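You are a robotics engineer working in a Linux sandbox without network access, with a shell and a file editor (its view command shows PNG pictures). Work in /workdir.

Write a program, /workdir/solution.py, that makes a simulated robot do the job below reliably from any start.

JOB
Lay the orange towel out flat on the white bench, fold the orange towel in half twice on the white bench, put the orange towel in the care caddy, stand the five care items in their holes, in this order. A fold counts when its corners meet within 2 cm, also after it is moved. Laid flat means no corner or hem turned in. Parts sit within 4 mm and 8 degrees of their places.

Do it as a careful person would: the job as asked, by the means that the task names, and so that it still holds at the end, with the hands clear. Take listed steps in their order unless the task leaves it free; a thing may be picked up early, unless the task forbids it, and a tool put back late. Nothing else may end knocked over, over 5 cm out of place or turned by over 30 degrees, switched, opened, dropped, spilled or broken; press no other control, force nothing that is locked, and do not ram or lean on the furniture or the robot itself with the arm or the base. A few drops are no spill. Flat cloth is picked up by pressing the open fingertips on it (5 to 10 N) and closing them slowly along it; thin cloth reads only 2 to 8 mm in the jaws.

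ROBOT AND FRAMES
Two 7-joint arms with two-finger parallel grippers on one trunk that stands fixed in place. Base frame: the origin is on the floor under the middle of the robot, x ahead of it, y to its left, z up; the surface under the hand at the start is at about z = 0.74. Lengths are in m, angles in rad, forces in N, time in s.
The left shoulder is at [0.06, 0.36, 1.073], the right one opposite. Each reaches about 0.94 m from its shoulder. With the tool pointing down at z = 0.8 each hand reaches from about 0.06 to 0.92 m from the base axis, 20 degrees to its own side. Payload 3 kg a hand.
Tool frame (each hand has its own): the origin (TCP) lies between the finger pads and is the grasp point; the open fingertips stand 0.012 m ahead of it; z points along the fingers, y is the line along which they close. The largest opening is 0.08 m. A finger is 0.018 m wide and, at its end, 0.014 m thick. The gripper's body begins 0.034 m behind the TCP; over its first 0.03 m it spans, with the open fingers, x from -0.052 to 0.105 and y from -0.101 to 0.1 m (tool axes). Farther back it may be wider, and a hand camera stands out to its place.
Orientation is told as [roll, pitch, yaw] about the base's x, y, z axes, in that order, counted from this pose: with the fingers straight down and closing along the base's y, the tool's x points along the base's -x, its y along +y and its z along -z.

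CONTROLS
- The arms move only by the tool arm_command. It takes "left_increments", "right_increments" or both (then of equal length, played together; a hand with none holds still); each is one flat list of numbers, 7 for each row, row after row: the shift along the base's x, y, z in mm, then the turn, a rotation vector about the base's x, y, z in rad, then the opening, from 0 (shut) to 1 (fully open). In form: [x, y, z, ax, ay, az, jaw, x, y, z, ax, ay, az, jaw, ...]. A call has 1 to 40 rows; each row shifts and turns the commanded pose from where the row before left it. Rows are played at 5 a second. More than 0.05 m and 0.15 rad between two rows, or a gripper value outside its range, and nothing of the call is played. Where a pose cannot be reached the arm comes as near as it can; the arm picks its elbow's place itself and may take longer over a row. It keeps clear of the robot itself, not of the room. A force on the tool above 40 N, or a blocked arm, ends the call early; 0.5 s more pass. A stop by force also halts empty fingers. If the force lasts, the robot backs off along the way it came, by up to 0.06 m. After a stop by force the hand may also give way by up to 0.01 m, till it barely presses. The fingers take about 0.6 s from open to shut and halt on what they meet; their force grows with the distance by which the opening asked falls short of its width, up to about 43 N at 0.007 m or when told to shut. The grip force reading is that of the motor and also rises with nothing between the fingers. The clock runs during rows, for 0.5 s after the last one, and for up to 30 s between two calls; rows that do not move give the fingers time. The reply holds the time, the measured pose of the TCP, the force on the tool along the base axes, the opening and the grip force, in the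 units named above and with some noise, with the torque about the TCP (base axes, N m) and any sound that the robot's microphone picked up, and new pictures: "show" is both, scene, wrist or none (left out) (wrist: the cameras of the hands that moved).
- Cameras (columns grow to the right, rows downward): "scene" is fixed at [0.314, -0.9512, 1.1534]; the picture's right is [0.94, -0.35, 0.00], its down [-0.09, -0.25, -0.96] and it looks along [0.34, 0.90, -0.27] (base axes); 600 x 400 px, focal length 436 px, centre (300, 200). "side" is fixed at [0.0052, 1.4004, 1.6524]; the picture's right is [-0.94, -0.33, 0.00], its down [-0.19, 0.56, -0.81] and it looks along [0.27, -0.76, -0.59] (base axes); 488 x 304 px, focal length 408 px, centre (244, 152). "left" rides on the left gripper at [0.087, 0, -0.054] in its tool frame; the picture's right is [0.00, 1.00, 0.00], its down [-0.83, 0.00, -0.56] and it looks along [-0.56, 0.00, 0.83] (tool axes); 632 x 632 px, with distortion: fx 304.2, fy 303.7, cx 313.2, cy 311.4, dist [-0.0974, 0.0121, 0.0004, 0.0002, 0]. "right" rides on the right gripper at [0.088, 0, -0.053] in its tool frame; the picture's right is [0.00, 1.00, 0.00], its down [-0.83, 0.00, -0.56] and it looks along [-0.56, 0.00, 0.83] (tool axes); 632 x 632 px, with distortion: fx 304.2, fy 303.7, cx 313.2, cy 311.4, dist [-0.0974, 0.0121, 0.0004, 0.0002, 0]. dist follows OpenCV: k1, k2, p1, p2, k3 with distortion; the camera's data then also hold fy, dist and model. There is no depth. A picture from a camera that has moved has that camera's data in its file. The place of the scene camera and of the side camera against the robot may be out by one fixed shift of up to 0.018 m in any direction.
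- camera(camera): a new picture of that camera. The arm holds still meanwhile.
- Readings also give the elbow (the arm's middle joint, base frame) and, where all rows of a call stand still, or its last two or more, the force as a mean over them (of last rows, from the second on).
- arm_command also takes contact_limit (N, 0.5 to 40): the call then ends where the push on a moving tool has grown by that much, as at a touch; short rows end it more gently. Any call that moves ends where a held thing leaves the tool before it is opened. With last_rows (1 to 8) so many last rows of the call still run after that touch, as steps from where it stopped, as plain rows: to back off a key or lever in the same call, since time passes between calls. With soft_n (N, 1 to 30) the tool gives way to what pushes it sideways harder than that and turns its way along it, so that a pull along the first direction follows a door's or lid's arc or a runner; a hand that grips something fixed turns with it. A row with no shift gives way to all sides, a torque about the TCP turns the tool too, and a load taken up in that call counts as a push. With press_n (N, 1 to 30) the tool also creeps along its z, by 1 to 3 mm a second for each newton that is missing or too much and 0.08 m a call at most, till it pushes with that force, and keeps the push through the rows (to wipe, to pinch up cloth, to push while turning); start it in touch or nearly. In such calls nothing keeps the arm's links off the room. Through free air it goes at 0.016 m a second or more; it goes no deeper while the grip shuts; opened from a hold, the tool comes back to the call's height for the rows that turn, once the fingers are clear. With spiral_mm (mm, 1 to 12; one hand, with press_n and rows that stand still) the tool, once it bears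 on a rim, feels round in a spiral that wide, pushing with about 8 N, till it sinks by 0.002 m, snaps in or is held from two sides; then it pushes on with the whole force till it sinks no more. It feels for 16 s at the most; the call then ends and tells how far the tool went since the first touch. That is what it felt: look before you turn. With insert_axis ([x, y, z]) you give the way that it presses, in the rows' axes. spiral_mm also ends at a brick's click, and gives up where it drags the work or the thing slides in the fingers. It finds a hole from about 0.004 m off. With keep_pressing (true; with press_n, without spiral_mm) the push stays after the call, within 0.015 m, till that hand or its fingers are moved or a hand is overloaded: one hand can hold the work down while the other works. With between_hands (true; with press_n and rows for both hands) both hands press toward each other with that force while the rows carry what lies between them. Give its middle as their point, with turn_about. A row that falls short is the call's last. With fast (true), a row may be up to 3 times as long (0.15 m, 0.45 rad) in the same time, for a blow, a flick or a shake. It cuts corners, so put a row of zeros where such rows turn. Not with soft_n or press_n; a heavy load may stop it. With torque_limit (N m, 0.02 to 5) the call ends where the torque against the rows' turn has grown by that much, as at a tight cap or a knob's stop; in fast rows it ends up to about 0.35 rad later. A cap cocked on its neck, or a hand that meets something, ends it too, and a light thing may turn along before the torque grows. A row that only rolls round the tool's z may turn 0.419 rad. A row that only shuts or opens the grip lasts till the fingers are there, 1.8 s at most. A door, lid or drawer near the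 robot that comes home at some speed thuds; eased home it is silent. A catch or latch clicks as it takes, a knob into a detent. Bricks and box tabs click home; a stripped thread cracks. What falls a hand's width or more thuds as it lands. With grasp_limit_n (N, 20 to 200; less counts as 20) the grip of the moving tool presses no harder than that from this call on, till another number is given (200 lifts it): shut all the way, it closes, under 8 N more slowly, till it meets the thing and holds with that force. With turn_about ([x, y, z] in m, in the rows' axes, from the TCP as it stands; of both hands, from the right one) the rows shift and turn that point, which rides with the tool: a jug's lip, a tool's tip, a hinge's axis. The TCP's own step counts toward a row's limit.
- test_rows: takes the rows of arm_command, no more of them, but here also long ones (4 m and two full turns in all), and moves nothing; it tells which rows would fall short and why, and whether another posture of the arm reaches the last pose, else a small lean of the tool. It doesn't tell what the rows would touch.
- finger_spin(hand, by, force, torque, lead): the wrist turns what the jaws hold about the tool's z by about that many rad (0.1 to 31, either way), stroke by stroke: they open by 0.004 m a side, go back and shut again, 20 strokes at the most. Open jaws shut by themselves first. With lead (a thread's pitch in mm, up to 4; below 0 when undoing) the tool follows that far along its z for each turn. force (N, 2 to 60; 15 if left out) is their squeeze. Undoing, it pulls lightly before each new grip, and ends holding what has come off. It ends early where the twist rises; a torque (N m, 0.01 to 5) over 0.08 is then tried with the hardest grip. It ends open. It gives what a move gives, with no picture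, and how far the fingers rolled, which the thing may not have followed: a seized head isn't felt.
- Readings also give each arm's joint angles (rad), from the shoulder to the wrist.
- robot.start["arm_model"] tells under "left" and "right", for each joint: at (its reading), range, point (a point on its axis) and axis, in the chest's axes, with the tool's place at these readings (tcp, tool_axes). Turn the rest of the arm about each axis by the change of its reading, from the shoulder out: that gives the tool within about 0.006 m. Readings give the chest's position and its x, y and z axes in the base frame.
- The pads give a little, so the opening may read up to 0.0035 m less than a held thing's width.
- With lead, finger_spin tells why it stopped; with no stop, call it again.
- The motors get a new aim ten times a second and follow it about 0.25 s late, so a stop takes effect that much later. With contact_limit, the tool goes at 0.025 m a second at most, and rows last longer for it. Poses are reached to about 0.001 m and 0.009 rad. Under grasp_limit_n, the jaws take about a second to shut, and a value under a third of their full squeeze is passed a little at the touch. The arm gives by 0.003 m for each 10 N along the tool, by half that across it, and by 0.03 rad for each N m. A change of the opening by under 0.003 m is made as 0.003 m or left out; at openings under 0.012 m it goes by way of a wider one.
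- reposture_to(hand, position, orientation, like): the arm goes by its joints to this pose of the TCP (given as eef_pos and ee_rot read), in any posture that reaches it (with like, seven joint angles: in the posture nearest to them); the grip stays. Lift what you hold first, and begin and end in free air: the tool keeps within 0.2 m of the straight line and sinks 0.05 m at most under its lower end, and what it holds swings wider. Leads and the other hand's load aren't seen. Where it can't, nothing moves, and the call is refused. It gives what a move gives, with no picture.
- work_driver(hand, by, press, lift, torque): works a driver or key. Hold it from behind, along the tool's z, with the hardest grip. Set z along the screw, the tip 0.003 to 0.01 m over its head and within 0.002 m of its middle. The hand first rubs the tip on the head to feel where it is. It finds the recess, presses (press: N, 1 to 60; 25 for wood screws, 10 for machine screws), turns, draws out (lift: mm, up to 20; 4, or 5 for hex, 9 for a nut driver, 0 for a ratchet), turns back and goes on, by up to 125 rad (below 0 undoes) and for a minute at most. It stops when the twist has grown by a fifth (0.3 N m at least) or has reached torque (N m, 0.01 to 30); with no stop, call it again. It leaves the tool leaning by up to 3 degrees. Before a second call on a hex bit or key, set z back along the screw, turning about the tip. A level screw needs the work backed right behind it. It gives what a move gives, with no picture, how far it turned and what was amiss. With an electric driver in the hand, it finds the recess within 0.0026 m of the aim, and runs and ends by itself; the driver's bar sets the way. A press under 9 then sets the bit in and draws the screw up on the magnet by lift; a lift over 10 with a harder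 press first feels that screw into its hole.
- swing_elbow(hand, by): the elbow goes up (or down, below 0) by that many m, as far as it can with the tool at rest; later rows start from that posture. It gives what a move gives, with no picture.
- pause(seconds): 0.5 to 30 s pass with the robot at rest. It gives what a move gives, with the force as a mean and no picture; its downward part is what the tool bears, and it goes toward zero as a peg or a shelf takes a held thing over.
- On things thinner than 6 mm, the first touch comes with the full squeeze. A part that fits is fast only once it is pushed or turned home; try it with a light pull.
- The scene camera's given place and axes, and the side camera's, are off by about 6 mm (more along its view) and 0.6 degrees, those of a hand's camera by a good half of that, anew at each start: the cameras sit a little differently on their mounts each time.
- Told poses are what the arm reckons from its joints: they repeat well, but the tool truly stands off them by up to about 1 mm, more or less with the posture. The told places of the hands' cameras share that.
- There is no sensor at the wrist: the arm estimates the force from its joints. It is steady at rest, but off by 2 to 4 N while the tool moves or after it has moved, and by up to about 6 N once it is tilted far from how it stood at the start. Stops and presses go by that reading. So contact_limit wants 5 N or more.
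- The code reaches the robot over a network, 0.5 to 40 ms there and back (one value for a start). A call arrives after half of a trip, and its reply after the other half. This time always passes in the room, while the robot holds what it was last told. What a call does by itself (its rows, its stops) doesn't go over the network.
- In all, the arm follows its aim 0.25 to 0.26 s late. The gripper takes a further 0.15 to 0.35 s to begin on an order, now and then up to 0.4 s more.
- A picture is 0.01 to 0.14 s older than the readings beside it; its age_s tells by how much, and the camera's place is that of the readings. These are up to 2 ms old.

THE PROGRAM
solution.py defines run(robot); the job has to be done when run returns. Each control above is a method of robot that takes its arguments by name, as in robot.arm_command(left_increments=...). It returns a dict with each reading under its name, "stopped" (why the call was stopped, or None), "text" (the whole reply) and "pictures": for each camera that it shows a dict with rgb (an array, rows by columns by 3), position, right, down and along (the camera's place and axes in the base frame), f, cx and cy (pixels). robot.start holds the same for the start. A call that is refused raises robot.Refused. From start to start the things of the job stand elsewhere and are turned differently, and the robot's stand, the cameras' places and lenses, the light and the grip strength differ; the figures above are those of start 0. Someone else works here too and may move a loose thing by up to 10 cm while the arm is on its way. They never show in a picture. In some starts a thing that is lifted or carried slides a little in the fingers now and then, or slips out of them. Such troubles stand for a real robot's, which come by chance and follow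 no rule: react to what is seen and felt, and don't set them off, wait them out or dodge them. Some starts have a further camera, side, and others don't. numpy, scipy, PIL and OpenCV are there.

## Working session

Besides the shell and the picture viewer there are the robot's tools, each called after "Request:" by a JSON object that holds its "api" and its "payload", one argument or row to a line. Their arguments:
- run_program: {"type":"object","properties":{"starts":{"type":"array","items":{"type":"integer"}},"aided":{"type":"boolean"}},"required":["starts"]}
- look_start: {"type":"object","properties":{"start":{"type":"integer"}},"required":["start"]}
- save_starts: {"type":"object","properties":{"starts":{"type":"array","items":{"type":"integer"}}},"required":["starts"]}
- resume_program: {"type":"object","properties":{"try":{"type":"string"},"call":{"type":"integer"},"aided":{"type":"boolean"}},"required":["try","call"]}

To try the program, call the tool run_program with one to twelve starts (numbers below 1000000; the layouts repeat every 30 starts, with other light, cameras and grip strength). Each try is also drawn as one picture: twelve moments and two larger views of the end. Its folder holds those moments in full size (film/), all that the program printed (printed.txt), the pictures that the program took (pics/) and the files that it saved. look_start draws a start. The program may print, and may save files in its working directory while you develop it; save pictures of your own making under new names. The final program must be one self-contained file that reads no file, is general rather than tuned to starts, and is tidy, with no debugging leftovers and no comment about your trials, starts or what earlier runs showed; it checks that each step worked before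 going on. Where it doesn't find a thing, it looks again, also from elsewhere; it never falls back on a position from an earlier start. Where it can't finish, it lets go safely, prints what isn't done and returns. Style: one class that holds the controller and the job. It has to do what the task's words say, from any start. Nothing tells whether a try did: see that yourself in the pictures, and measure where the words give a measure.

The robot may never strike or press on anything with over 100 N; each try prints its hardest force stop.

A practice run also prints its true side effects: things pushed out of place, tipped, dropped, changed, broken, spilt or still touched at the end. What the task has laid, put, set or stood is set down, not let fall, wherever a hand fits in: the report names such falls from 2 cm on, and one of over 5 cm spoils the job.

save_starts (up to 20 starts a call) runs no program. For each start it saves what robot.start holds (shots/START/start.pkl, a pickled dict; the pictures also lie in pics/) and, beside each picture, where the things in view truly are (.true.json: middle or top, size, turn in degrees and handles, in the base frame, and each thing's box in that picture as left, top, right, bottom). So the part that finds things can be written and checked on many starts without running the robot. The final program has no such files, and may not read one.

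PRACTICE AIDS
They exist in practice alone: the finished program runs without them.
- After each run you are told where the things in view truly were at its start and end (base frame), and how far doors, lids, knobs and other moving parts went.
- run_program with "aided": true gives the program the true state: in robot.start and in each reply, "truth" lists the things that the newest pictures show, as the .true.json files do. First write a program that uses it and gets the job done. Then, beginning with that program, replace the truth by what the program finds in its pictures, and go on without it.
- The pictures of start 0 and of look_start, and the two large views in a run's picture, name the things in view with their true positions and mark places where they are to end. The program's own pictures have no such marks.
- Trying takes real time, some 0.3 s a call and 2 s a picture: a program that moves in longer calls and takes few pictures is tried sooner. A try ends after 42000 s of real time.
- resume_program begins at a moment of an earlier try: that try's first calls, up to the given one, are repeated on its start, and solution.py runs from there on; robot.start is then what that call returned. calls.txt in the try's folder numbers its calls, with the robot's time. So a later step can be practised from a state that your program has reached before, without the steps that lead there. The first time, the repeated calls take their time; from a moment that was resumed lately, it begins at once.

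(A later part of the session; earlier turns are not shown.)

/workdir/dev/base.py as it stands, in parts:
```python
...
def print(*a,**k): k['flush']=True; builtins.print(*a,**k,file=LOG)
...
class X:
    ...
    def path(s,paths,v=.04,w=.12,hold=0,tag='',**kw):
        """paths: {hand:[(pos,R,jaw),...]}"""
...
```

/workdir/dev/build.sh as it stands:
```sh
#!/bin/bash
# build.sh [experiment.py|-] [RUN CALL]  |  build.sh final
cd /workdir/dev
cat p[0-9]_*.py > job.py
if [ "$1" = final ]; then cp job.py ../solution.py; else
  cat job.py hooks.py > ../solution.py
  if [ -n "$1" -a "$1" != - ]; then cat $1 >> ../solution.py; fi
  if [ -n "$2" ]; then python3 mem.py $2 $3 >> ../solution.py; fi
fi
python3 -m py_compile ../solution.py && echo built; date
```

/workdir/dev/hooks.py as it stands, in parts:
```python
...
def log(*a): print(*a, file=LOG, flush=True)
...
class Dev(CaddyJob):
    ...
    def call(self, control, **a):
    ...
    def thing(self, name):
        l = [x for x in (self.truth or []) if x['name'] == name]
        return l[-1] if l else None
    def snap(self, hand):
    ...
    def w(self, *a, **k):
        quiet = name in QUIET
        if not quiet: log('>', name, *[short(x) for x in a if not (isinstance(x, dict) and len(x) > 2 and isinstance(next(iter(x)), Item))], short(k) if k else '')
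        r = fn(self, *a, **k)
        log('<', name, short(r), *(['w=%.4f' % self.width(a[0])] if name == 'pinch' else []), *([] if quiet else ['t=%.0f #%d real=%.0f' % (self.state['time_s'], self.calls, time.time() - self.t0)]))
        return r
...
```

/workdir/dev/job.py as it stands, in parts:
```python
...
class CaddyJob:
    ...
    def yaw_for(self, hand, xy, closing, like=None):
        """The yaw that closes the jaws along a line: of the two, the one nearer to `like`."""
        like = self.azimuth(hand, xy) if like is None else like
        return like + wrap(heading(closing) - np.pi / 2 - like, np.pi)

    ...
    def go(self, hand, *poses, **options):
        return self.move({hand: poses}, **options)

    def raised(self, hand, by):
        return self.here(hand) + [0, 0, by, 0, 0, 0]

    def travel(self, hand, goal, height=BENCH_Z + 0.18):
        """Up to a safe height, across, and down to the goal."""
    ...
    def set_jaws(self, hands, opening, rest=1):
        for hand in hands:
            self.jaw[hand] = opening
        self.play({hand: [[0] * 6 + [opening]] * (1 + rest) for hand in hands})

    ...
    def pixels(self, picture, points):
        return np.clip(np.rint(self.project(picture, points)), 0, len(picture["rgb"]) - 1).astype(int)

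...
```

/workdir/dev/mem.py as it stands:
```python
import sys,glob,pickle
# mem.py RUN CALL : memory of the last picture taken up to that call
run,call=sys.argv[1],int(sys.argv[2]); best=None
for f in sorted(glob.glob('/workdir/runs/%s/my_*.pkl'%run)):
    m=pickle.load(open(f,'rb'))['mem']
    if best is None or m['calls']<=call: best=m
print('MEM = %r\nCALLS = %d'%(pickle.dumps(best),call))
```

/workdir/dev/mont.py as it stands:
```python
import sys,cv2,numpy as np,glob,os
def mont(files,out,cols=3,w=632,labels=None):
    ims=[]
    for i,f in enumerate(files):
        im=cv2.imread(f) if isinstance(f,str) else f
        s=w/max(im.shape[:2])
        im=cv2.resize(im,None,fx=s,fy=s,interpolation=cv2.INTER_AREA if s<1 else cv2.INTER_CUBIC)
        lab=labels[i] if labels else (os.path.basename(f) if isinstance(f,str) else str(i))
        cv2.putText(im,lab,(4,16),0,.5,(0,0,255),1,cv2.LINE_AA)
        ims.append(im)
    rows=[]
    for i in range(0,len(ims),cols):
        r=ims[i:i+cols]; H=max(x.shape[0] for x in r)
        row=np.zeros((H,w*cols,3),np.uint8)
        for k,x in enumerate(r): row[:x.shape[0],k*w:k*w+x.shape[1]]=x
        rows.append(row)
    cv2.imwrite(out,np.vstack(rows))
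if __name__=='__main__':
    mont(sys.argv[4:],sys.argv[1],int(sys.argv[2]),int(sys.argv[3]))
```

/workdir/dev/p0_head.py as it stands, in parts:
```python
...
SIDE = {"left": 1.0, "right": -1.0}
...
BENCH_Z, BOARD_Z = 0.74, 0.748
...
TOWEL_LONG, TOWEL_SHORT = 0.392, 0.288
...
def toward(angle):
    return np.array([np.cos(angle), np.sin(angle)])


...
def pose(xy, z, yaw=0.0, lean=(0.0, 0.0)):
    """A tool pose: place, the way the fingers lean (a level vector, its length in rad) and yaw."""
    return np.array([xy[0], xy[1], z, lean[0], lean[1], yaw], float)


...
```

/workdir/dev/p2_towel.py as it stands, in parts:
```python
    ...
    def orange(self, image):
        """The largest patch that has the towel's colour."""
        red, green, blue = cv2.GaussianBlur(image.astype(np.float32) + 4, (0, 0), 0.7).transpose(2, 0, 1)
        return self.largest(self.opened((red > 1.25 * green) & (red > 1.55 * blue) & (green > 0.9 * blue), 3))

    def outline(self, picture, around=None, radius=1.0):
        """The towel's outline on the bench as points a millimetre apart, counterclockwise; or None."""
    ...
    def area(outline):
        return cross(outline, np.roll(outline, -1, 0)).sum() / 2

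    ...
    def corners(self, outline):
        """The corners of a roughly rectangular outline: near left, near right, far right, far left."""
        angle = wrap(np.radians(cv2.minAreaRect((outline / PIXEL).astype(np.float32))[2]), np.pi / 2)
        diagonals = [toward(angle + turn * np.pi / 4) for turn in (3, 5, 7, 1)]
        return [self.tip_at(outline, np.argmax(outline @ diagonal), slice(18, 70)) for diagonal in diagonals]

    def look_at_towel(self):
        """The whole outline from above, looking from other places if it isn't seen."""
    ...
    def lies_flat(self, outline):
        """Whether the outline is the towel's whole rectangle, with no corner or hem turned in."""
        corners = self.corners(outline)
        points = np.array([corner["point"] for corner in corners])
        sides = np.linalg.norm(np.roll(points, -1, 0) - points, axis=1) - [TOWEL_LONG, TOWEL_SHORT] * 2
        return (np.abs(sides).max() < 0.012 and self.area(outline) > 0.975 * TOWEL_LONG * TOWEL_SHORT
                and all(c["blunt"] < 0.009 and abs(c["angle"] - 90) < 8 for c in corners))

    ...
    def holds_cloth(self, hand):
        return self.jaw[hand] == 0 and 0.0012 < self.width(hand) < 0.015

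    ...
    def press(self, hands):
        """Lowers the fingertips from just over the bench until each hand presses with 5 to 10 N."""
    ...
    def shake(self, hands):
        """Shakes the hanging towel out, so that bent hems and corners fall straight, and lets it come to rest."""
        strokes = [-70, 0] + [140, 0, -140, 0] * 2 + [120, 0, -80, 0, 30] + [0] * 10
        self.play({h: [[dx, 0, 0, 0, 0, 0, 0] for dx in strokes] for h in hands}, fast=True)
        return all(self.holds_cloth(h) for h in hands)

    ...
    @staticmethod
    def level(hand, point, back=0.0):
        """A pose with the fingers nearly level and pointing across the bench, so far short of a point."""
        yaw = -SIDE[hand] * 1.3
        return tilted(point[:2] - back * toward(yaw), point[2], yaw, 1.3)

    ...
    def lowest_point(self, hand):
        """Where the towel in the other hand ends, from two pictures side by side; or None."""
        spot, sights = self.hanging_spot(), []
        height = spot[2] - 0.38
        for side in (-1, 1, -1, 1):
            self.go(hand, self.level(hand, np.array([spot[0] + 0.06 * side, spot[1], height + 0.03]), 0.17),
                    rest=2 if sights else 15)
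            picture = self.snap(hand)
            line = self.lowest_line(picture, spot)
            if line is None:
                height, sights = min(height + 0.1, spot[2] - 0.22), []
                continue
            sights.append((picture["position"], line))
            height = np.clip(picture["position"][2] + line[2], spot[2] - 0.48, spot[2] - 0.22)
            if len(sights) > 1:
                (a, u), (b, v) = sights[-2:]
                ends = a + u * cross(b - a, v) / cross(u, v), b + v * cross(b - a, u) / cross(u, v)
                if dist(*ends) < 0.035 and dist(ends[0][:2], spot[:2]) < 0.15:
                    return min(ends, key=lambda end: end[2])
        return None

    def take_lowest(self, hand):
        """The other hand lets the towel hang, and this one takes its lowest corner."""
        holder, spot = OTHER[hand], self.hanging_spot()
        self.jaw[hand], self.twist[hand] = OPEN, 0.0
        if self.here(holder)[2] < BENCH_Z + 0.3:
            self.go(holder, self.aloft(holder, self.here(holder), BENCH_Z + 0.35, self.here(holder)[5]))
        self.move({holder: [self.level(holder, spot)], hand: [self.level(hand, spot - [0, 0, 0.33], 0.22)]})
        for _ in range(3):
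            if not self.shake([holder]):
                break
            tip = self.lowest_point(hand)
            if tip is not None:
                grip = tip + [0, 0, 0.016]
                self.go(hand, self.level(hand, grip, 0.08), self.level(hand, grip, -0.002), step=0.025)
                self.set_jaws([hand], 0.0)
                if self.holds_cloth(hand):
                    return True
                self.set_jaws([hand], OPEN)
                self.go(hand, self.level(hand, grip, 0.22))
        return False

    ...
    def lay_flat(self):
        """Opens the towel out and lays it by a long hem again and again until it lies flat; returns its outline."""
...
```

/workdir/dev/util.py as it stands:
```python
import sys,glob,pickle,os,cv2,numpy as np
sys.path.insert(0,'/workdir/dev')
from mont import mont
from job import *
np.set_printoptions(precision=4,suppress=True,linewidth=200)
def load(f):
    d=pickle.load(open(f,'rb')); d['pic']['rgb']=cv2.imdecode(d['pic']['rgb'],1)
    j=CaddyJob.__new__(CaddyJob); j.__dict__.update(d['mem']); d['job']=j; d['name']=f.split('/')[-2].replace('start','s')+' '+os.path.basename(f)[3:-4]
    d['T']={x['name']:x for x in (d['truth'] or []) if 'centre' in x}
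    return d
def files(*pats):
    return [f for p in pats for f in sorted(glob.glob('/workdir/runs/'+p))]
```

View /workdir/v/a.png

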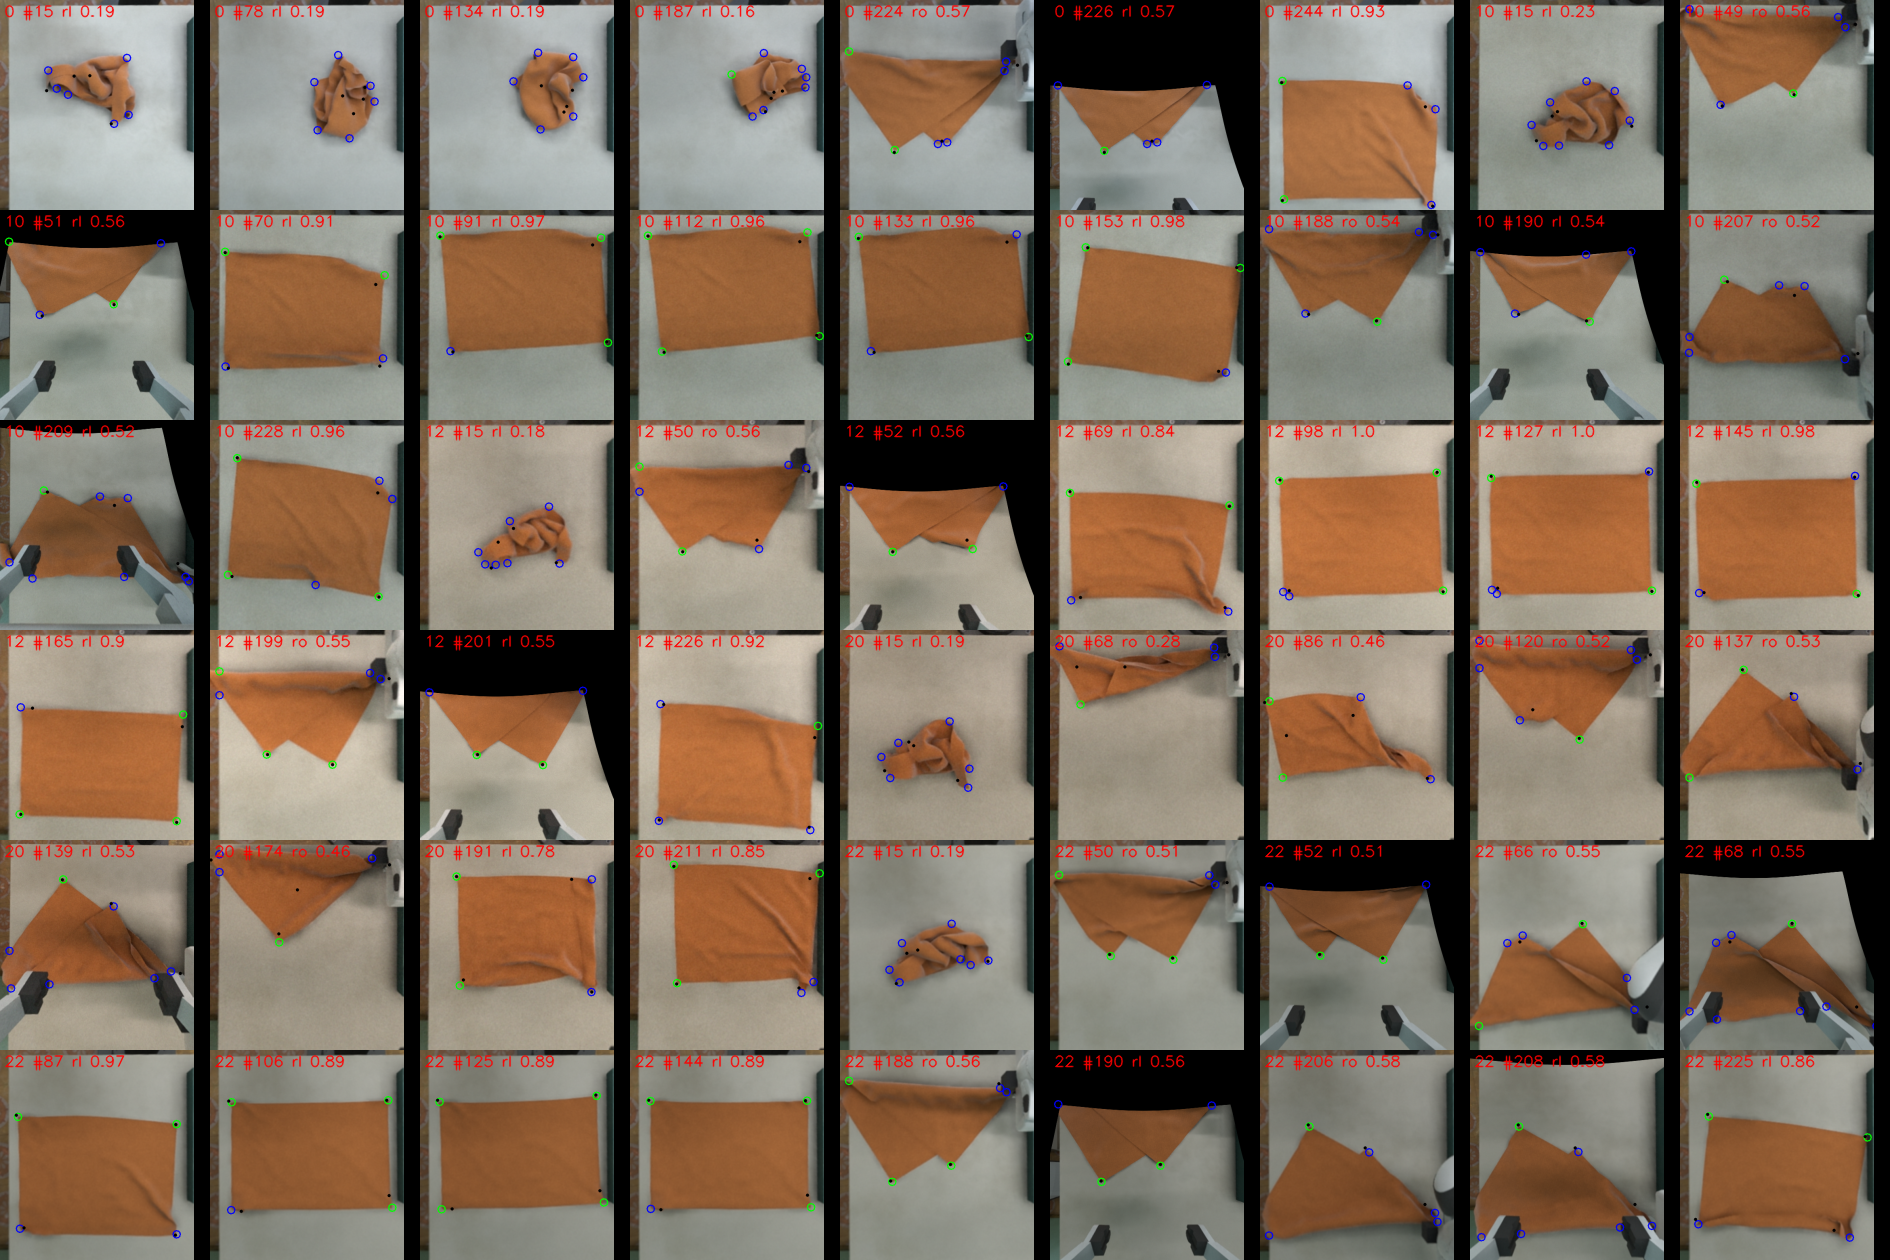

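```bash
cd /workdir/dev; cat > t15.py <<'E'
from util import *
import re
for r in sorted(glob.glob('/workdir/runs/%s*'%sys.argv[1])):
    L=open(r+'/log.txt').read().split('\n')
    for f in sorted(glob.glob(r+'/my_*lay_flat.pkl')):
        d=load(f); j=d['job']; ol=j.outline(d['pic']); t=d['T'].get('orange towel')
        if ol is None or j.area(ol)<.085: continue
        c=j.corners(ol); P=np.array([x['point'] for x in c]); T=np.array(t['own_corners']); T=T[[np.argmin(np.linalg.norm(T[:,:2]-p,axis=1)) for p in P]]
        i=[k for k,l in enumerate(L) if l.startswith('   PIC %d '%int(os.path.basename(f)[3:6]))][0]
        way=[l for l in L[:i] if l.startswith('> spread')][-1].split()[-1]
        ws=[re.findall(r'w(0\.\d+)',l) for l in L[:i] if ' l[' in l and ' r[' in l and 'fast' in l][-1]
        print('%-3s#%-3d %2s w%s A%.3f side%s blunt%s ang%s z%s off%s %s'%(r.split('start')[1],j.calls,way,'/'.join('%.0f'%(1e4*float(w)) for w in ws),j.area(ol)/TOWEL_LONG/TOWEL_SHORT,(1000*(np.linalg.norm(np.roll(P,-1,0)-P,axis=1)-[TOWEL_LONG,TOWEL_SHORT]*2)).round().astype(int),np.array([1000*x['blunt'] for x in c]).round().astype(int),np.array([x['angle']-90 for x in c]).round().astype(int),(1000*(T[:,2]-.741)).round().astype(int),(1000*np.linalg.norm(T[:,:2]-P,axis=1)).round().astype(int),'OK' if j.lies_flat(ol) else ''))
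E
python3 t15.py 041 | sed 's/\[ */[/g; s/  */ /g'
```

```text
0 #244 1 w20/17 A0.934 side[-5 6 -27 -62] blunt[1 2 2 2] ang[43 -1 -3 -17] z[0 10 7 6] off[30 5 5 6] 
10 #70 1 w17/27 A0.920 side[4 -3 -5 -73] blunt[2 2 7 2] ang[12 -5 4 0] z[0 6 1 0] off[30 2 10 9] 
10 #91 -1 w27/17 A0.987 side[6 1 1 -37] blunt[1 6 5 1] ang[14 -5 5 0] z[0 1 2 12] off[25 6 7 5] 
10 #112 -1 w29/17 A0.982 side[4 1 2 -43] blunt[1 4 5 1] ang[23 -7 5 2] z[0 0 2 17] off[24 2 7 8] 
10 #133 -1 w25/17 A0.979 side[0 -5 1 -45] blunt[2 6 7 2] ang[24 -7 3 1] z[0 5 0 16] off[26 8 10 7] 
10 #153 1 w27/17 A0.998 side[-8 0 -5 -23] blunt[2 2 4 9] ang[6 6 -4 19] z[21 10 0 34] off[9 4 3 17] 
10 #228 1 w17/21 A0.963 side[-32 1 -16 1] blunt[4 1 4 3] ang[41 -1 3 -8] z[1 5 6 3] off[32 1 11 2] 
12 #69 1 w19/19 A0.864 side[3 -25 -5 -22] blunt[2 2 0 0] ang[2 1 -1 -76] z[11 0 24 31] off[4 2 22 13] 
12 #98 -1 w19/14 A1.019 side[-5 -8 2 5] blunt[1 5 11 2] ang[1 3 3 0] z[4 0 0 5] off[2 3 14 2] 
12 #127 -1 w19/19 A1.023 side[-4 -11 2 3] blunt[2 3 10 2] ang[0 6 5 0] z[9 0 0 4] off[3 1 14 1] 
12 #145 -1 w19/19 A1.013 side[-2 -11 -4 2] blunt[2 4 8 3] ang[-1 5 8 0] z[9 0 0 3] off[4 1 11 4] 
12 #165 1 w19/14 A0.919 side[11 -22 -3 -24] blunt[5 2 4 5] ang[-5 -3 2 -4] z[0 8 2 0] off[29 27 3 2] 
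12 #226 1 w19/19 A0.938 side[-2 -12 -13 -33] blunt[4 8 1 5] ang[1 0 3 -3] z[1 0 9 9] off[28 5 8 6] 
13 #105 1 w18/18 A0.952 side[4 1 -15 -46] blunt[2 4 6 0] ang[2 -2 7 12] z[0 0 12 3] off[3 5 8 12] 
13 #134 -1 w21/18 A1.020 side[3 -5 2 -8] blunt[8 6 8 4] ang[0 -4 5 2] z[0 0 12 0] off[8 6 8 2] OK
18 #136 1 w18/18 A0.951 side[2 -16 -36 -1] blunt[3 13 9 7] ang[0 2 -14 -8] z[0 0 0 0] off[4 11 5 3] 
18 #165 1 w16/29 A1.006 side[-7 -39 2 5] blunt[3 1 1 6] ang[-1 6 37 1] z[2 4 13 0] off[4 12 36 5] 
18 #193 -1 w21/18 A1.023 side[-1 -9 -4 5] blunt[0 1 10 3] ang[-2 1 7 3] z[7 5 25 0] off[5 1 13 3] 
18 #220 -1 w21/26 A1.006 side[-4 -1 4 2] blunt[7 3 5 2] ang[-4 2 0 3] z[0 4 16 0] off[14 6 9 1] OK
2 #76 1 w27/19 A0.965 side[3 0 -21 -32] blunt[2 2 8 7] ang[2 0 -2 3] z[6 7 0 2] off[6 5 8 12] 
2 #96 -1 w14/19 A1.002 side[-11 -5 4 3] blunt[1 2 6 3] ang[0 7 0 0] z[5 8 0 0] off[5 2 4 5] OK
20 #191 1 w20/73 A0.796 side[-57 -17 -64 -9] blunt[4 2 3 20] ang[11 -1 3 -43] z[2 5 0 0] off[52 2 18 1] 
20 #211 1 w22/13 A0.879 side[-34 5 -72 2] blunt[0 3 1 24] ang[5 2 1 -40] z[0 13 1 5] off[25 5 2 17] 
22 #87 1 w20/27 A0.977 side[1 -3 -1 -13] blunt[2 3 7 6] ang[2 -3 10 -16] z[5 0 21 0] off[2 4 13 6] 
22 #106 -1 w17/20 A0.910 side[-6 -17 2 -22] blunt[1 3 6 2] ang[-2 -2 -3 -2] z[10 6 0 0] off[3 7 23 31] 
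22 #125 -1 w20/20 A0.907 side[-2 -21 7 -23] blunt[2 1 4 2] ang[-6 -3 -4 -5] z[4 5 0 0] off[4 6 26 32] 
22 #144 -1 w20/20 A0.909 side[-3 -15 1 -24] blunt[4 6 6 3] ang[-2 -4 -3 -4] z[9 1 0 0] off[7 4 25 32] 
22 #225 1 w14/24 A0.879 side[-1 -20 -19 -34] blunt[2 1 8 2] ang[1 3 -13 -6] z[4 0 25 33] off[4 7 12 40] 
25 #130 1 w19/15 A0.998 side[-7 0 -6 -7] blunt[8 2 6 2] ang[3 2 1 1] z[19 0 19 0] off[4 4 19 4] OK
3 #125 1 w14/20 A0.954 side[2 3 -20 -31] blunt[3 3 1 6] ang[2 -4 4 4] z[1 2 5 6] off[4 3 2 16] 
3 #145 1 w20/20 A1.014 side[2 2 -2 2] blunt[3 2 1 4] ang[0 5 0 0] z[0 0 2 0] off[4 3 2 4] OK
7 #156 1 w30/25 A0.965 side[-2 1 -10 -22] blunt[2 1 6 3] ang[5 2 2 -3] z[5 3 0 3] off[1 6 3 8] 
7 #177 -1 w18/18 A1.010 side[-3 4 2 3] blunt[0 5 5 2] ang[-1 -3 5 0] z[12 8 0 8] off[4 5 1 5] OK
8 #85 1 w19/19 A0.958 side[-2 -7 -31 -8] blunt[2 1 8 10] ang[2 2 0 -15] z[0 0 10 0] off[1 5 6 3] 
8 #113 -1 w22/19 A1.018 side[-5 3 -3 0] blunt[7 5 10 1] ang[2 0 0 4] z[0 4 11 1] off[13 5 4 1] 
8 #133 1 w19/19 A1.020 side[1 9 -4 7] blunt[7 1 5 5] ang[2 3 -1 -3] z[0 6 8 12] off[9 4 4 8] OK
```

```bash
cd /workdir/dev; cat t12.py; grep -A14 "> take_lowest right" /workdir/runs/041_start0/log.txt | grep -v TEXT | cut -c1-150 | head -30
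```

```text
from util import *
ims=[];lab=[]
for f in files(*sys.argv[1:]):
    d=load(f); j=d['job']; p=d['pic']; c=np.array(d['T']['orange towel']['own_corners']); t=c[c[:,2].argmin()]
    u,v=j.pixels(p,t); s=j.lowest_line(p,j.hanging_spot())
    u=np.clip(u,40,590); v=max(v,20)
    im=p['rgb'][v-20:v+60,u-40:u+40]; r,g,b=cv2.GaussianBlur(im.astype(np.float32)+4,(0,0),.7).transpose(2,0,1)
    m=np.dstack([(r>1.25*g)&(r>1.55*b),(r>1.08*g)&(r>1.3*b),(r>0.95*g)&(r>1.15*b)]).astype(np.uint8)*255
    off=t-p['position']; s=unit(s) if s is not None else None; e=off-s*(off@s) if s is not None else np.zeros(3)
    ims.append(np.vstack([im[:,:,::-1],m])); lab.append('%.0f'%(1000*np.linalg.norm(e)))
    print(d['name'][:12], (1000*e).round(0), im[32,38:43].mean(0).round(), end='; ')
mont(ims,'/workdir/v/a.png',14,120,lab)
> take_lowest right 
      #44 t=80.9 l[ 0.52  -0.121  1.47   0.349 -1.253 -1.298] F[0.6, -1.6, -1.5] w0.0018 g43 r[ 0.461 -0.332  1.139  0.346  1.255  1.303] F[-1.8, 1.0,
      #45 t=87.0 l[ 0.519 -0.12   1.47   0.348 -1.253 -1.302] F[0.7, -3.4, -0.7] w0.0018 g43 {'fast': True} Q [ 1.23 -0.08 -0.46  1.61  1.    0.6  -1.
> lowest_point right 
      #46 t=90.9 r[ 0.414 -0.284  1.12   0.345  1.253  1.302] F[-3.5, 2.6, 2.1] w0.0800 g0  Q [ 0.53 -0.86 -0.76  2.84  0.95  0.94 -1.96]
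   PIC 12 #47 right lowest_point ([[0.526, -0.094, 1.052], [0.549, -0.11, 1.153], [0.524, -0.138, 1.46], [0.488, -0.105, 1.29]], 0.1)
      #48 t=92.5 r[ 0.534 -0.284  1.081  0.353  1.249  1.295] F[-2.4, 2.8, 2.4] w0.0800 g0  Q [ 1.02 -0.41 -1.16  2.5   1.18  1.01 -2.22]
   PIC 13 #49 right lowest_point ([[0.52, -0.087, 1.053], [0.545, -0.106, 1.153], [0.524, -0.138, 1.46], [0.49, -0.105, 1.289]], 0.1)
< lowest_point [ 0.514 -0.108  1.048] t=92 #49 real=257
      #50 t=95.0 r[ 0.516 -0.105  1.064  0.353  1.249  1.295] F[-2.8, 0.8, 1.9] w0.0800 g0  Q [ 1.28 -0.27 -0.96  2.52  1.69  0.79 -2.39]
      #51 t=96.5 r[ 0.516 -0.105  1.064  0.351  1.25   1.297] F[-2.4, 1.2, 2.3] w0.0000 g30  Q [ 1.28 -0.27 -0.96  2.52  1.69  0.8  -2.39]
      #52 t=98.0 r[ 0.516 -0.105  1.064  0.354  1.249  1.295] F[-2.4, 1.2, 2.4] w0.0798 g0  Q [ 1.28 -0.27 -0.96  2.52  1.69  0.8  -2.39]
      #53 t=99.6 r[ 0.455 -0.32   1.063  0.348  1.253  1.3  ] F[-2.3, 0.9, 1.3] w0.0798 g0  Q [ 0.72 -0.63 -1.04  2.72  0.97  1.   -2.19]
      #54 t=105.6 l[ 0.519 -0.12   1.47   0.348 -1.253 -1.302] F[1.0, -3.1, 0.4] w0.0018 g43 {'fast': True} Q [ 1.32 -0.08 -0.55  1.61  0.99  0.6  -1.
> lowest_point right 
--
> take_lowest right 
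      #100 t=205.8 l[ 0.52  -0.12   1.47   0.349 -1.252 -1.297] F[-0.1, -1.6, -0.9] w0.0020 g18 r[ 0.461 -0.332  1.14   0.35   1.256  1.301] F[-1.5, 1
      #101 t=212.0 l[ 0.52  -0.12   1.47   0.352 -1.248 -1.301] F[0.1, -2.2, 0.6] w0.0020 g18 {'fast': True} Q [ 1.69 -0.11 -0.88  1.61  0.91  0.56 -1
> lowest_point right 
      #102 t=215.9 r[ 0.414 -0.283  1.119  0.352  1.246  1.297] F[-2.5, 2.3, 1.9] w0.0796 g0  Q [ 0.6  -0.92 -0.81  2.85  0.88  0.88 -1.92]
   PIC 23 #103 right lowest_point ([[0.526, -0.118, 1.239], [0.521, -0.123, 1.454], [0.44, -0.093, 1.16], [0.492, -0.201, 1.058]], 0.17)
      #104 t=217.5 r[ 0.534 -0.284  1.087  0.351  1.257  1.294] F[-2.2, 2.1, 2.1] w0.0796 g0  Q [ 1.12 -0.56 -1.23  2.51  1.06  0.9  -2.14]
   PIC 24 #105 right lowest_point ([[0.526, -0.113, 1.239], [0.521, -0.124, 1.454], [0.439, -0.1, 1.16], [0.49, -0.198, 1.057]], 0.16)
      #106 t=219.3 r[ 0.414 -0.283  1.021  0.343  1.253  1.307] F[-3.1, 2.2, 2.1] w0.0796 g0  Q [ 0.77 -0.75 -1.08  2.89  0.97  0.82 -2.26]
   PIC 25 #107 right lowest_point ([[0.526, -0.111, 1.24], [0.52, -0.123, 1.454], [0.438, -0.1, 1.161], [0.491, -0.199, 1.057]], 0.16)
      #108 t=220.9 r[ 0.535 -0.284  1.02   0.351  1.25   1.299] F[-1.3, 0.2, 2.0] w0.0796 g0  Q [ 1.35 -0.55 -1.49  2.52  1.11  0.86 -2.32]
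   PIC 26 #109 right lowest_point ([[0.527, -0.111, 1.24], [0.52, -0.123, 1.454], [0.44, -0.101, 1.16], [0.492, -0.197, 1.057]], 0.16)
< lowest_point None t=221 #109 real=852
      #110 t=227.8 l[ 0.52  -0.12   1.47   0.35  -1.251 -1.298] F[1.5, -2.0, -1.0] w0.0020 g18 {'fast': True} Q [ 1.75 -0.12 -0.93  1.61  0.9   0.56 -
```

```bash
cd /workdir/dev; cat > t16.py <<'E'
from util import *
import re
# failed in-air takes: last picture with the found tip (green) and the true lowest corner (blue)
ims=[];lab=[];ok=0
for r in sorted(glob.glob('/workdir/runs/%s*'%sys.argv[1])):
    L=open(r+'/log.txt').read().split('\n')
    for i,l in enumerate(L):
        if l.startswith('< lowest_point'):
            nxt=[x for x in L[i+1:i+12] if x.startswith(('<','>'))][0]
            if 'take_lowest True' in nxt: ok+=1; continue
            n=int([x for x in L[:i] if x.startswith('   PIC')][-1].split()[1]); d=load(glob.glob(r+'/my_%03d_*.pkl'%n)[0]); j=d['job']; p=d['pic']
            if 'orange towel' not in d['T']: continue
            c=np.array(d['T']['orange towel']['own_corners']); t=c[c[:,2].argmin()]; im=p['rgb'][:,:,::-1].copy()
            cv2.circle(im,tuple(int(v) for v in j.pixels(p,t)),9,(255,0,0),2); e='None'
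            if 'None' not in l:
                f=np.array(re.search(r'\[([^\]]*)\]',l).group(1).split(),float); cv2.circle(im,tuple(int(v) for v in j.pixels(p,f)),9,(0,255,0),2); e=str((1000*(f-t)).round().astype(int))
            ims.append(im[:420,110:520]); lab.append('%s %d%s %s'%(r.split('start')[1],n,d['hand'][0],e))
mont(ims,'/workdir/v/a.png',9,210,lab); print(ok,len(ims))
E
python3 t16.py 041
```

```text
46 34
```

View /workdir/v/a.png

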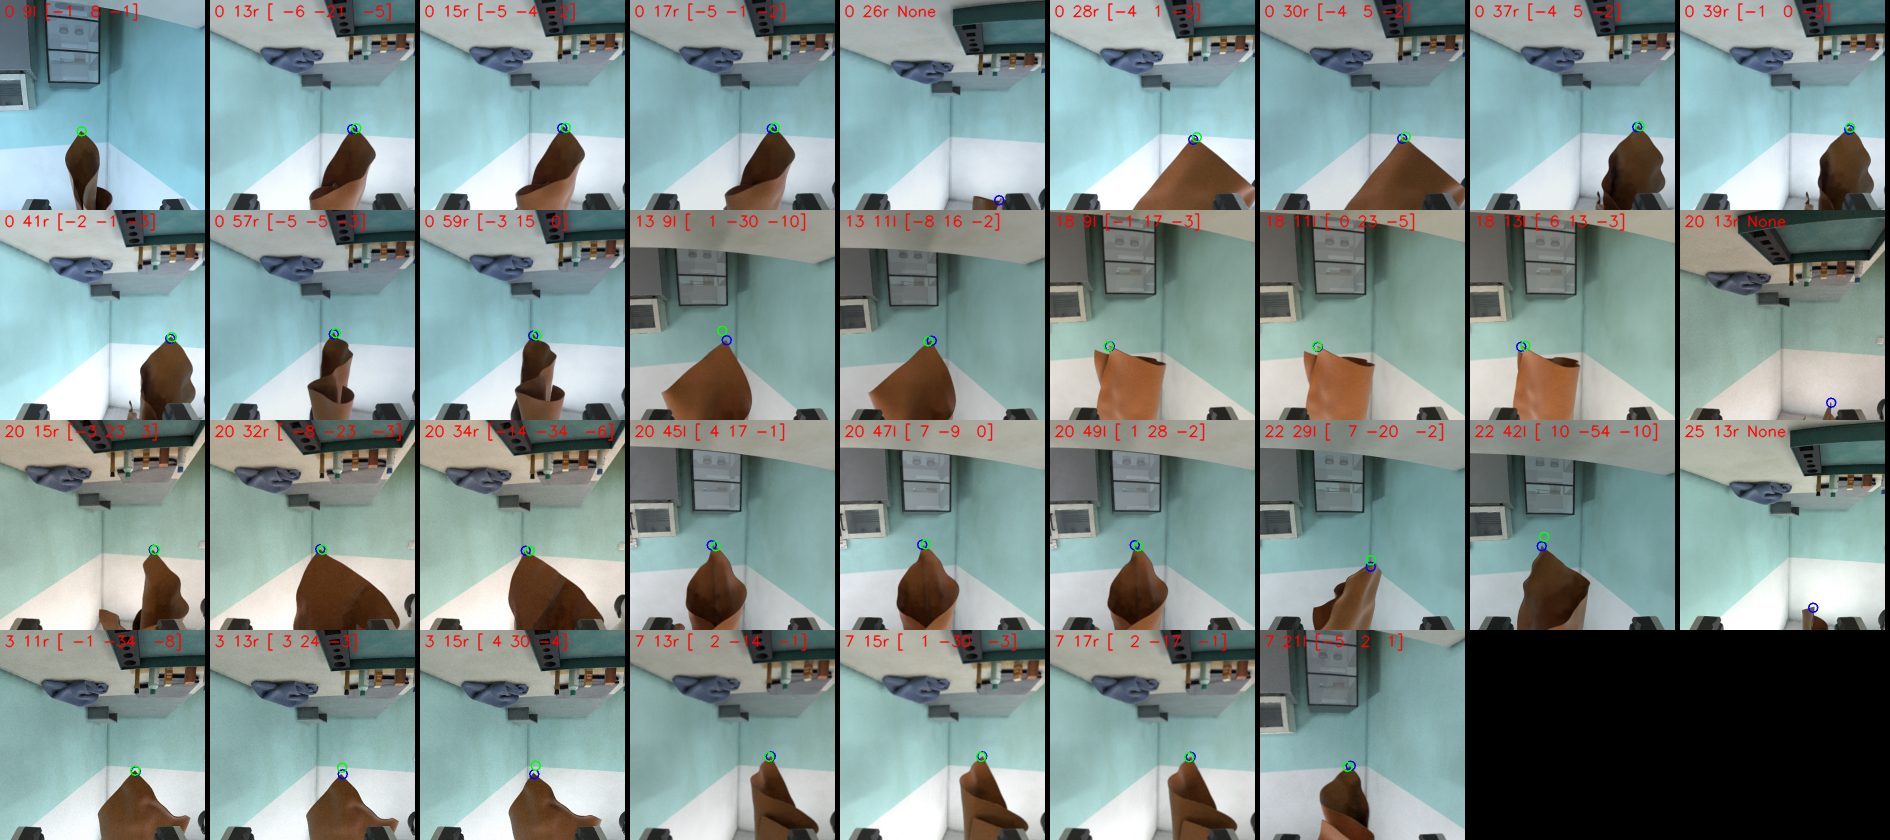

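```bash
cd /workdir/dev; cat > t17.py <<'E'
from util import *
import re
R=[]
for r in [x for a in sys.argv[1:] for x in sorted(glob.glob('/workdir/runs/%s*'%a))]:
    L=open(r+'/log.txt').read().split('\n')
    for i,l in enumerate(L):
        if l.startswith('< lowest_point') and 'None' not in l:
            nxt=[x for x in L[i+1:i+12] if x.startswith(('<','>'))][0]; ok='take_lowest True' in nxt
            n=int([x for x in L[:i] if x.startswith('   PIC')][-1].split()[1]); W=[];C=[]
            for k in (n-1,n):
                d=load(glob.glob(r+'/my_%03d_*.pkl'%k)[0]); j=d['job']; p=d['pic']
                c=np.array(d['T']['orange towel']['own_corners']); t=c[c[:,2].argmin()]; C.append(t)
                m=j.orange(p['rgb'][:345]); v=min(j.pixels(p,t+[0,0,.025])[1],344); W.append(m[v].sum()*((t-p['position'])@p['axes'][2])/304*1000)
            f=np.array(re.search(r'\[([^\]]*)\]',l).group(1).split(),float); e=1000*(f-t); s=-SIDE[d['hand']]
            R.append((np.mean(W),e[:2]@toward(s*1.3),1000*np.linalg.norm(C[0]-C[1]),ok))
R=np.array(R,float)
for a,b in ((0,15),(15,25),(25,35),(35,45),(45,99)):
    S=R[(R[:,0]>=a)&(R[:,0]<b)]; print(a,b,'ok',np.sort(S[S[:,3]>0,1]).round().astype(int),'miss',np.sort(S[S[:,3]==0,1]).round().astype(int))
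print('swing',np.percentile(R[:,2],[25,50,75,90]),np.corrcoef(R[:,2],abs(R[:,1]))[0,1])
E
python3 t17.py 040 041
```

```text
0 15 ok [-14 -13 -10  -8  -6  -5  -4  -3  -1  -1  -1   3   4   4  13  14] miss [ 3 13 16]
15 25 ok [-31 -17 -16 -14  -9  -4  -1  -1   2   5   5   8  11  31] miss [ 7 21]
25 35 ok [-28 -17 -10  -9  -7  -7  -3  -3  -1  -1   2   2   3   3   5   7   9  18  20  35] miss [-33  -6  -1   0   4  21  24  30  55]
35 45 ok [-19 -19  -8  -8  -7  -6  -6  -5  -2   2   4   4   5   7   9  10  12  17  18] miss [-29 -27 -22 -18 -16 -15 -13 -12  -8  -5  -3  -2   6  11  12  14  29]
45 99 ok [-19 -18 -18 -14 -14 -10 -10  -9  -5  -4  -4  -3  -1   0   1   2   3   7   7   8  11  12  82] miss [-37 -24 -22 -17 -11  -1   0   4]
swing [ 3.1623  5.099   7.6158 13.1566] 0.4744723451371767
```

```bash
cd /workdir/dev; python3 - <<'E'
s=open('p2_towel.py').read()
s=s.replace('''    def level(hand, point, back=0.0):
        """A pose with the fingers nearly level and pointing across the bench, so far short of a point."""
        yaw = -SIDE[hand] * 1.3
''','''    def level(hand, point, back=0.0, turn=0.0):
        """A pose with the fingers nearly level and pointing across the bench, so far short of a point."""
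        yaw = -SIDE[hand] * (1.3 - turn)
''')
s=s.replace('''        for _ in range(3):
            if not self.shake([holder]):
                break
''','''        for turn in (0.0, 0.8, 0.4, 0.0, 0.8):      # a corner that faces the hand broadside slips out of the jaws
            self.go(holder, self.level(holder, spot, turn=turn))
            if not (self.holds_cloth(holder) if turn else self.shake([holder])):
                break
''')
s=s.replace('''height = np.clip(picture["position"][2] + line[2], spot[2] - 0.48, spot[2] - 0.22)''','''height = np.clip(picture["position"][2] + line[2], max(height - 0.04, spot[2] - 0.48), spot[2] - 0.22)''')
open('p2_towel.py','w').write(s)
E
cat > e19.py <<'E'
def state(job, name):
    o = job.look_at_towel(); T = np.array(job.thing('orange towel')['own_corners']); C = job.corners(o); P = np.array([c['point'] for c in C])
    T = T[[np.argmin(np.linalg.norm(T[:, :2] - p, axis=1)) for p in P]]
    log('STATE', name, 'z', (1000 * (T[:, 2] - .741)).round(), 'sides', (1000 * np.linalg.norm(np.roll(T, -1, 0) - T, axis=1)).round(), 'blunt', [round(1000 * c['blunt']) for c in C], T[:, :2].ravel())
    return P
def experiment(job):
    P = state(job, 'first')
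    for mode in (0, 1):
        for k in (0, 2):
            p = P[k]; inw = np.sign(P.mean(0) - p); job.jaw['right'] = 0.0
            yaw = job.yaw_for('right', p, (1, 0), 1.0)
            if mode == 0:
                a, b = p + inw * 0.045, p + inw * [0.0, 0.008]
                job.travel('right', pose(a, 0.80, yaw), BENCH_Z + 0.12); job.snap('right')
                job.go('right', pose(a, 0.757, yaw), step=0.02)
                job.go('right', pose(a, 0.756, yaw), pose(b, 0.756, yaw), step=0.008, rest=3)
            else:
                b = p + inw * 0.014
                job.travel('right', pose(b, 0.80, yaw), BENCH_Z + 0.12)
                job.go('right', pose(b, 0.764, yaw), step=0.02, rest=1); job.press(['right']); job.set_jaws(['right'], 0, 10)
            job.go('right', job.raised('right', 0.05)); job.snap('right')
        state(job, 'mode%d' % mode)
    job.call('pause', seconds=30); state(job, 'waited')
E
./build.sh e19.py 041_start25 130
```

```text
built
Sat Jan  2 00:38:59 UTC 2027
```

Request:
{"api": "resume_program", "payload": {
  "try": "041_start25",
  "call": 130,
  "aided": true
}}

```text
start 25: the program ran to its end; ended at 370 s after 35 calls; force stops 0; side effects: none; picture: runs/042_start25/film.png
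truly, at the start (base frame, m): orange towel middle [0.447, -0.17, 0.76], its own corners [[0.515, -0.263, 0.762], [0.46, -0.236, 0.742], [0.502, -0.021, 0.746], [0.396, -0.209, 0.741]], 20% lying open; white bench top [0.64, 0.179, 0.74], turned 90.0 degrees; care caddy top [0.415, 0.154, 0.744], turned 90.0 degrees; green solution bottle middle [0.492, 0.349, 0.794], turned -90.0 degrees; mini whitener bottle middle [0.296, 0.355, 0.788], turned 101.0 degrees; round dauber brush middle [0.552, 0.349, 0.79], turned -90.0 degrees; suede eraser middle [0.428, 0.349, 0.779], turned -90.0 degrees; cedar block middle [0.366, 0.349, 0.775], turned -90.0 degrees; stock board middle [0.43, 0.349, 0.744], turned -90.0 degrees; care caddy middle [0.445, 0.154, 0.758], turned -90.0 degrees; folded grey shorts middle [0.436, 0.579, 0.764], turned -89.0 degrees; folded black shorts middle [0.428, 0.576, 0.748], turned -91.0 degrees; blue work shorts middle [0.863, 0.533, 0.768], its own corners (two of the hem, then the upper outer ends) [[0.907, 0.486, 0.741], [0.894, 0.594, 0.741], [0.912, 0.584, 0.764], [0.95, 0.531, 0.743]], the middle of its top edge [0.869, 0.623, 0.776], 24% lying open
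truly, at the end (base frame, m): orange towel middle [0.593, -0.171, 0.741], its own corners [[0.741, 0.025, 0.741], [0.457, 0.02, 0.757], [0.445, -0.369, 0.741], [0.737, -0.363, 0.753]], 98% lying open; white bench top [0.64, 0.179, 0.74], turned 90.0 degrees; care caddy top [0.415, 0.154, 0.744], turned 90.0 degrees; green solution bottle middle [0.492, 0.349, 0.794], turned -90.0 degrees; mini whitener bottle middle [0.296, 0.355, 0.788], turned 101.0 degrees; round dauber brush middle [0.552, 0.349, 0.79], turned -90.0 degrees; suede eraser middle [0.428, 0.349, 0.779], turned -90.0 degrees; cedar block middle [0.366, 0.349, 0.775], turned -90.0 degrees; stock board middle [0.43, 0.349, 0.744], turned -90.0 degrees; care caddy middle [0.445, 0.154, 0.758], turned -90.0 degrees; folded grey shorts middle [0.436, 0.579, 0.764], turned -89.0 degrees
```

```bash
cd /workdir/dev; grep STATE /workdir/runs/042_start25/log.txt; python3 - <<'E'
from util import *
ims=[];lab=[]
for f in files('042*/my_*experiment.pkl'):
    d=load(f); j=d['job']; c=np.array(d['T']['orange towel']['own_corners']); t=c[np.argmin(np.linalg.norm(c[:,:2]-d['poses']['right'][:2],axis=1))]
    u,v=np.clip(j.pixels(d['pic'],t),120,510); ims.append(d['pic']['rgb'][v-120:v+120,u-120:u+120,::-1].copy()); lab.append(d['name'][8:12])
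mont(ims,'/workdir/v/a.png',6,300,lab)
E
```

```text
STATE first z [19.  0. 19.  0.] sides [385. 278. 378. 280.] blunt [8, 2, 6, 2] [ 0.462  0.015  0.445 -0.369  0.722 -0.352  0.741  0.025]
STATE mode0 z [16.  0. 13.  0.] sides [389. 291. 388. 285.] blunt [5, 2, 2, 2] [ 0.457  0.019  0.445 -0.369  0.736 -0.363  0.741  0.025]
STATE mode1 z [16.  0. 12.  0.] sides [390. 292. 388. 284.] blunt [4, 3, 2, 2] [ 0.457  0.02   0.445 -0.369  0.737 -0.363  0.741  0.025]
STATE waited z [16.  0. 12.  0.] sides [390. 292. 388. 284.] blunt [4, 2, 2, 2] [ 0.457  0.02   0.445 -0.369  0.737 -0.363  0.741  0.025]
```

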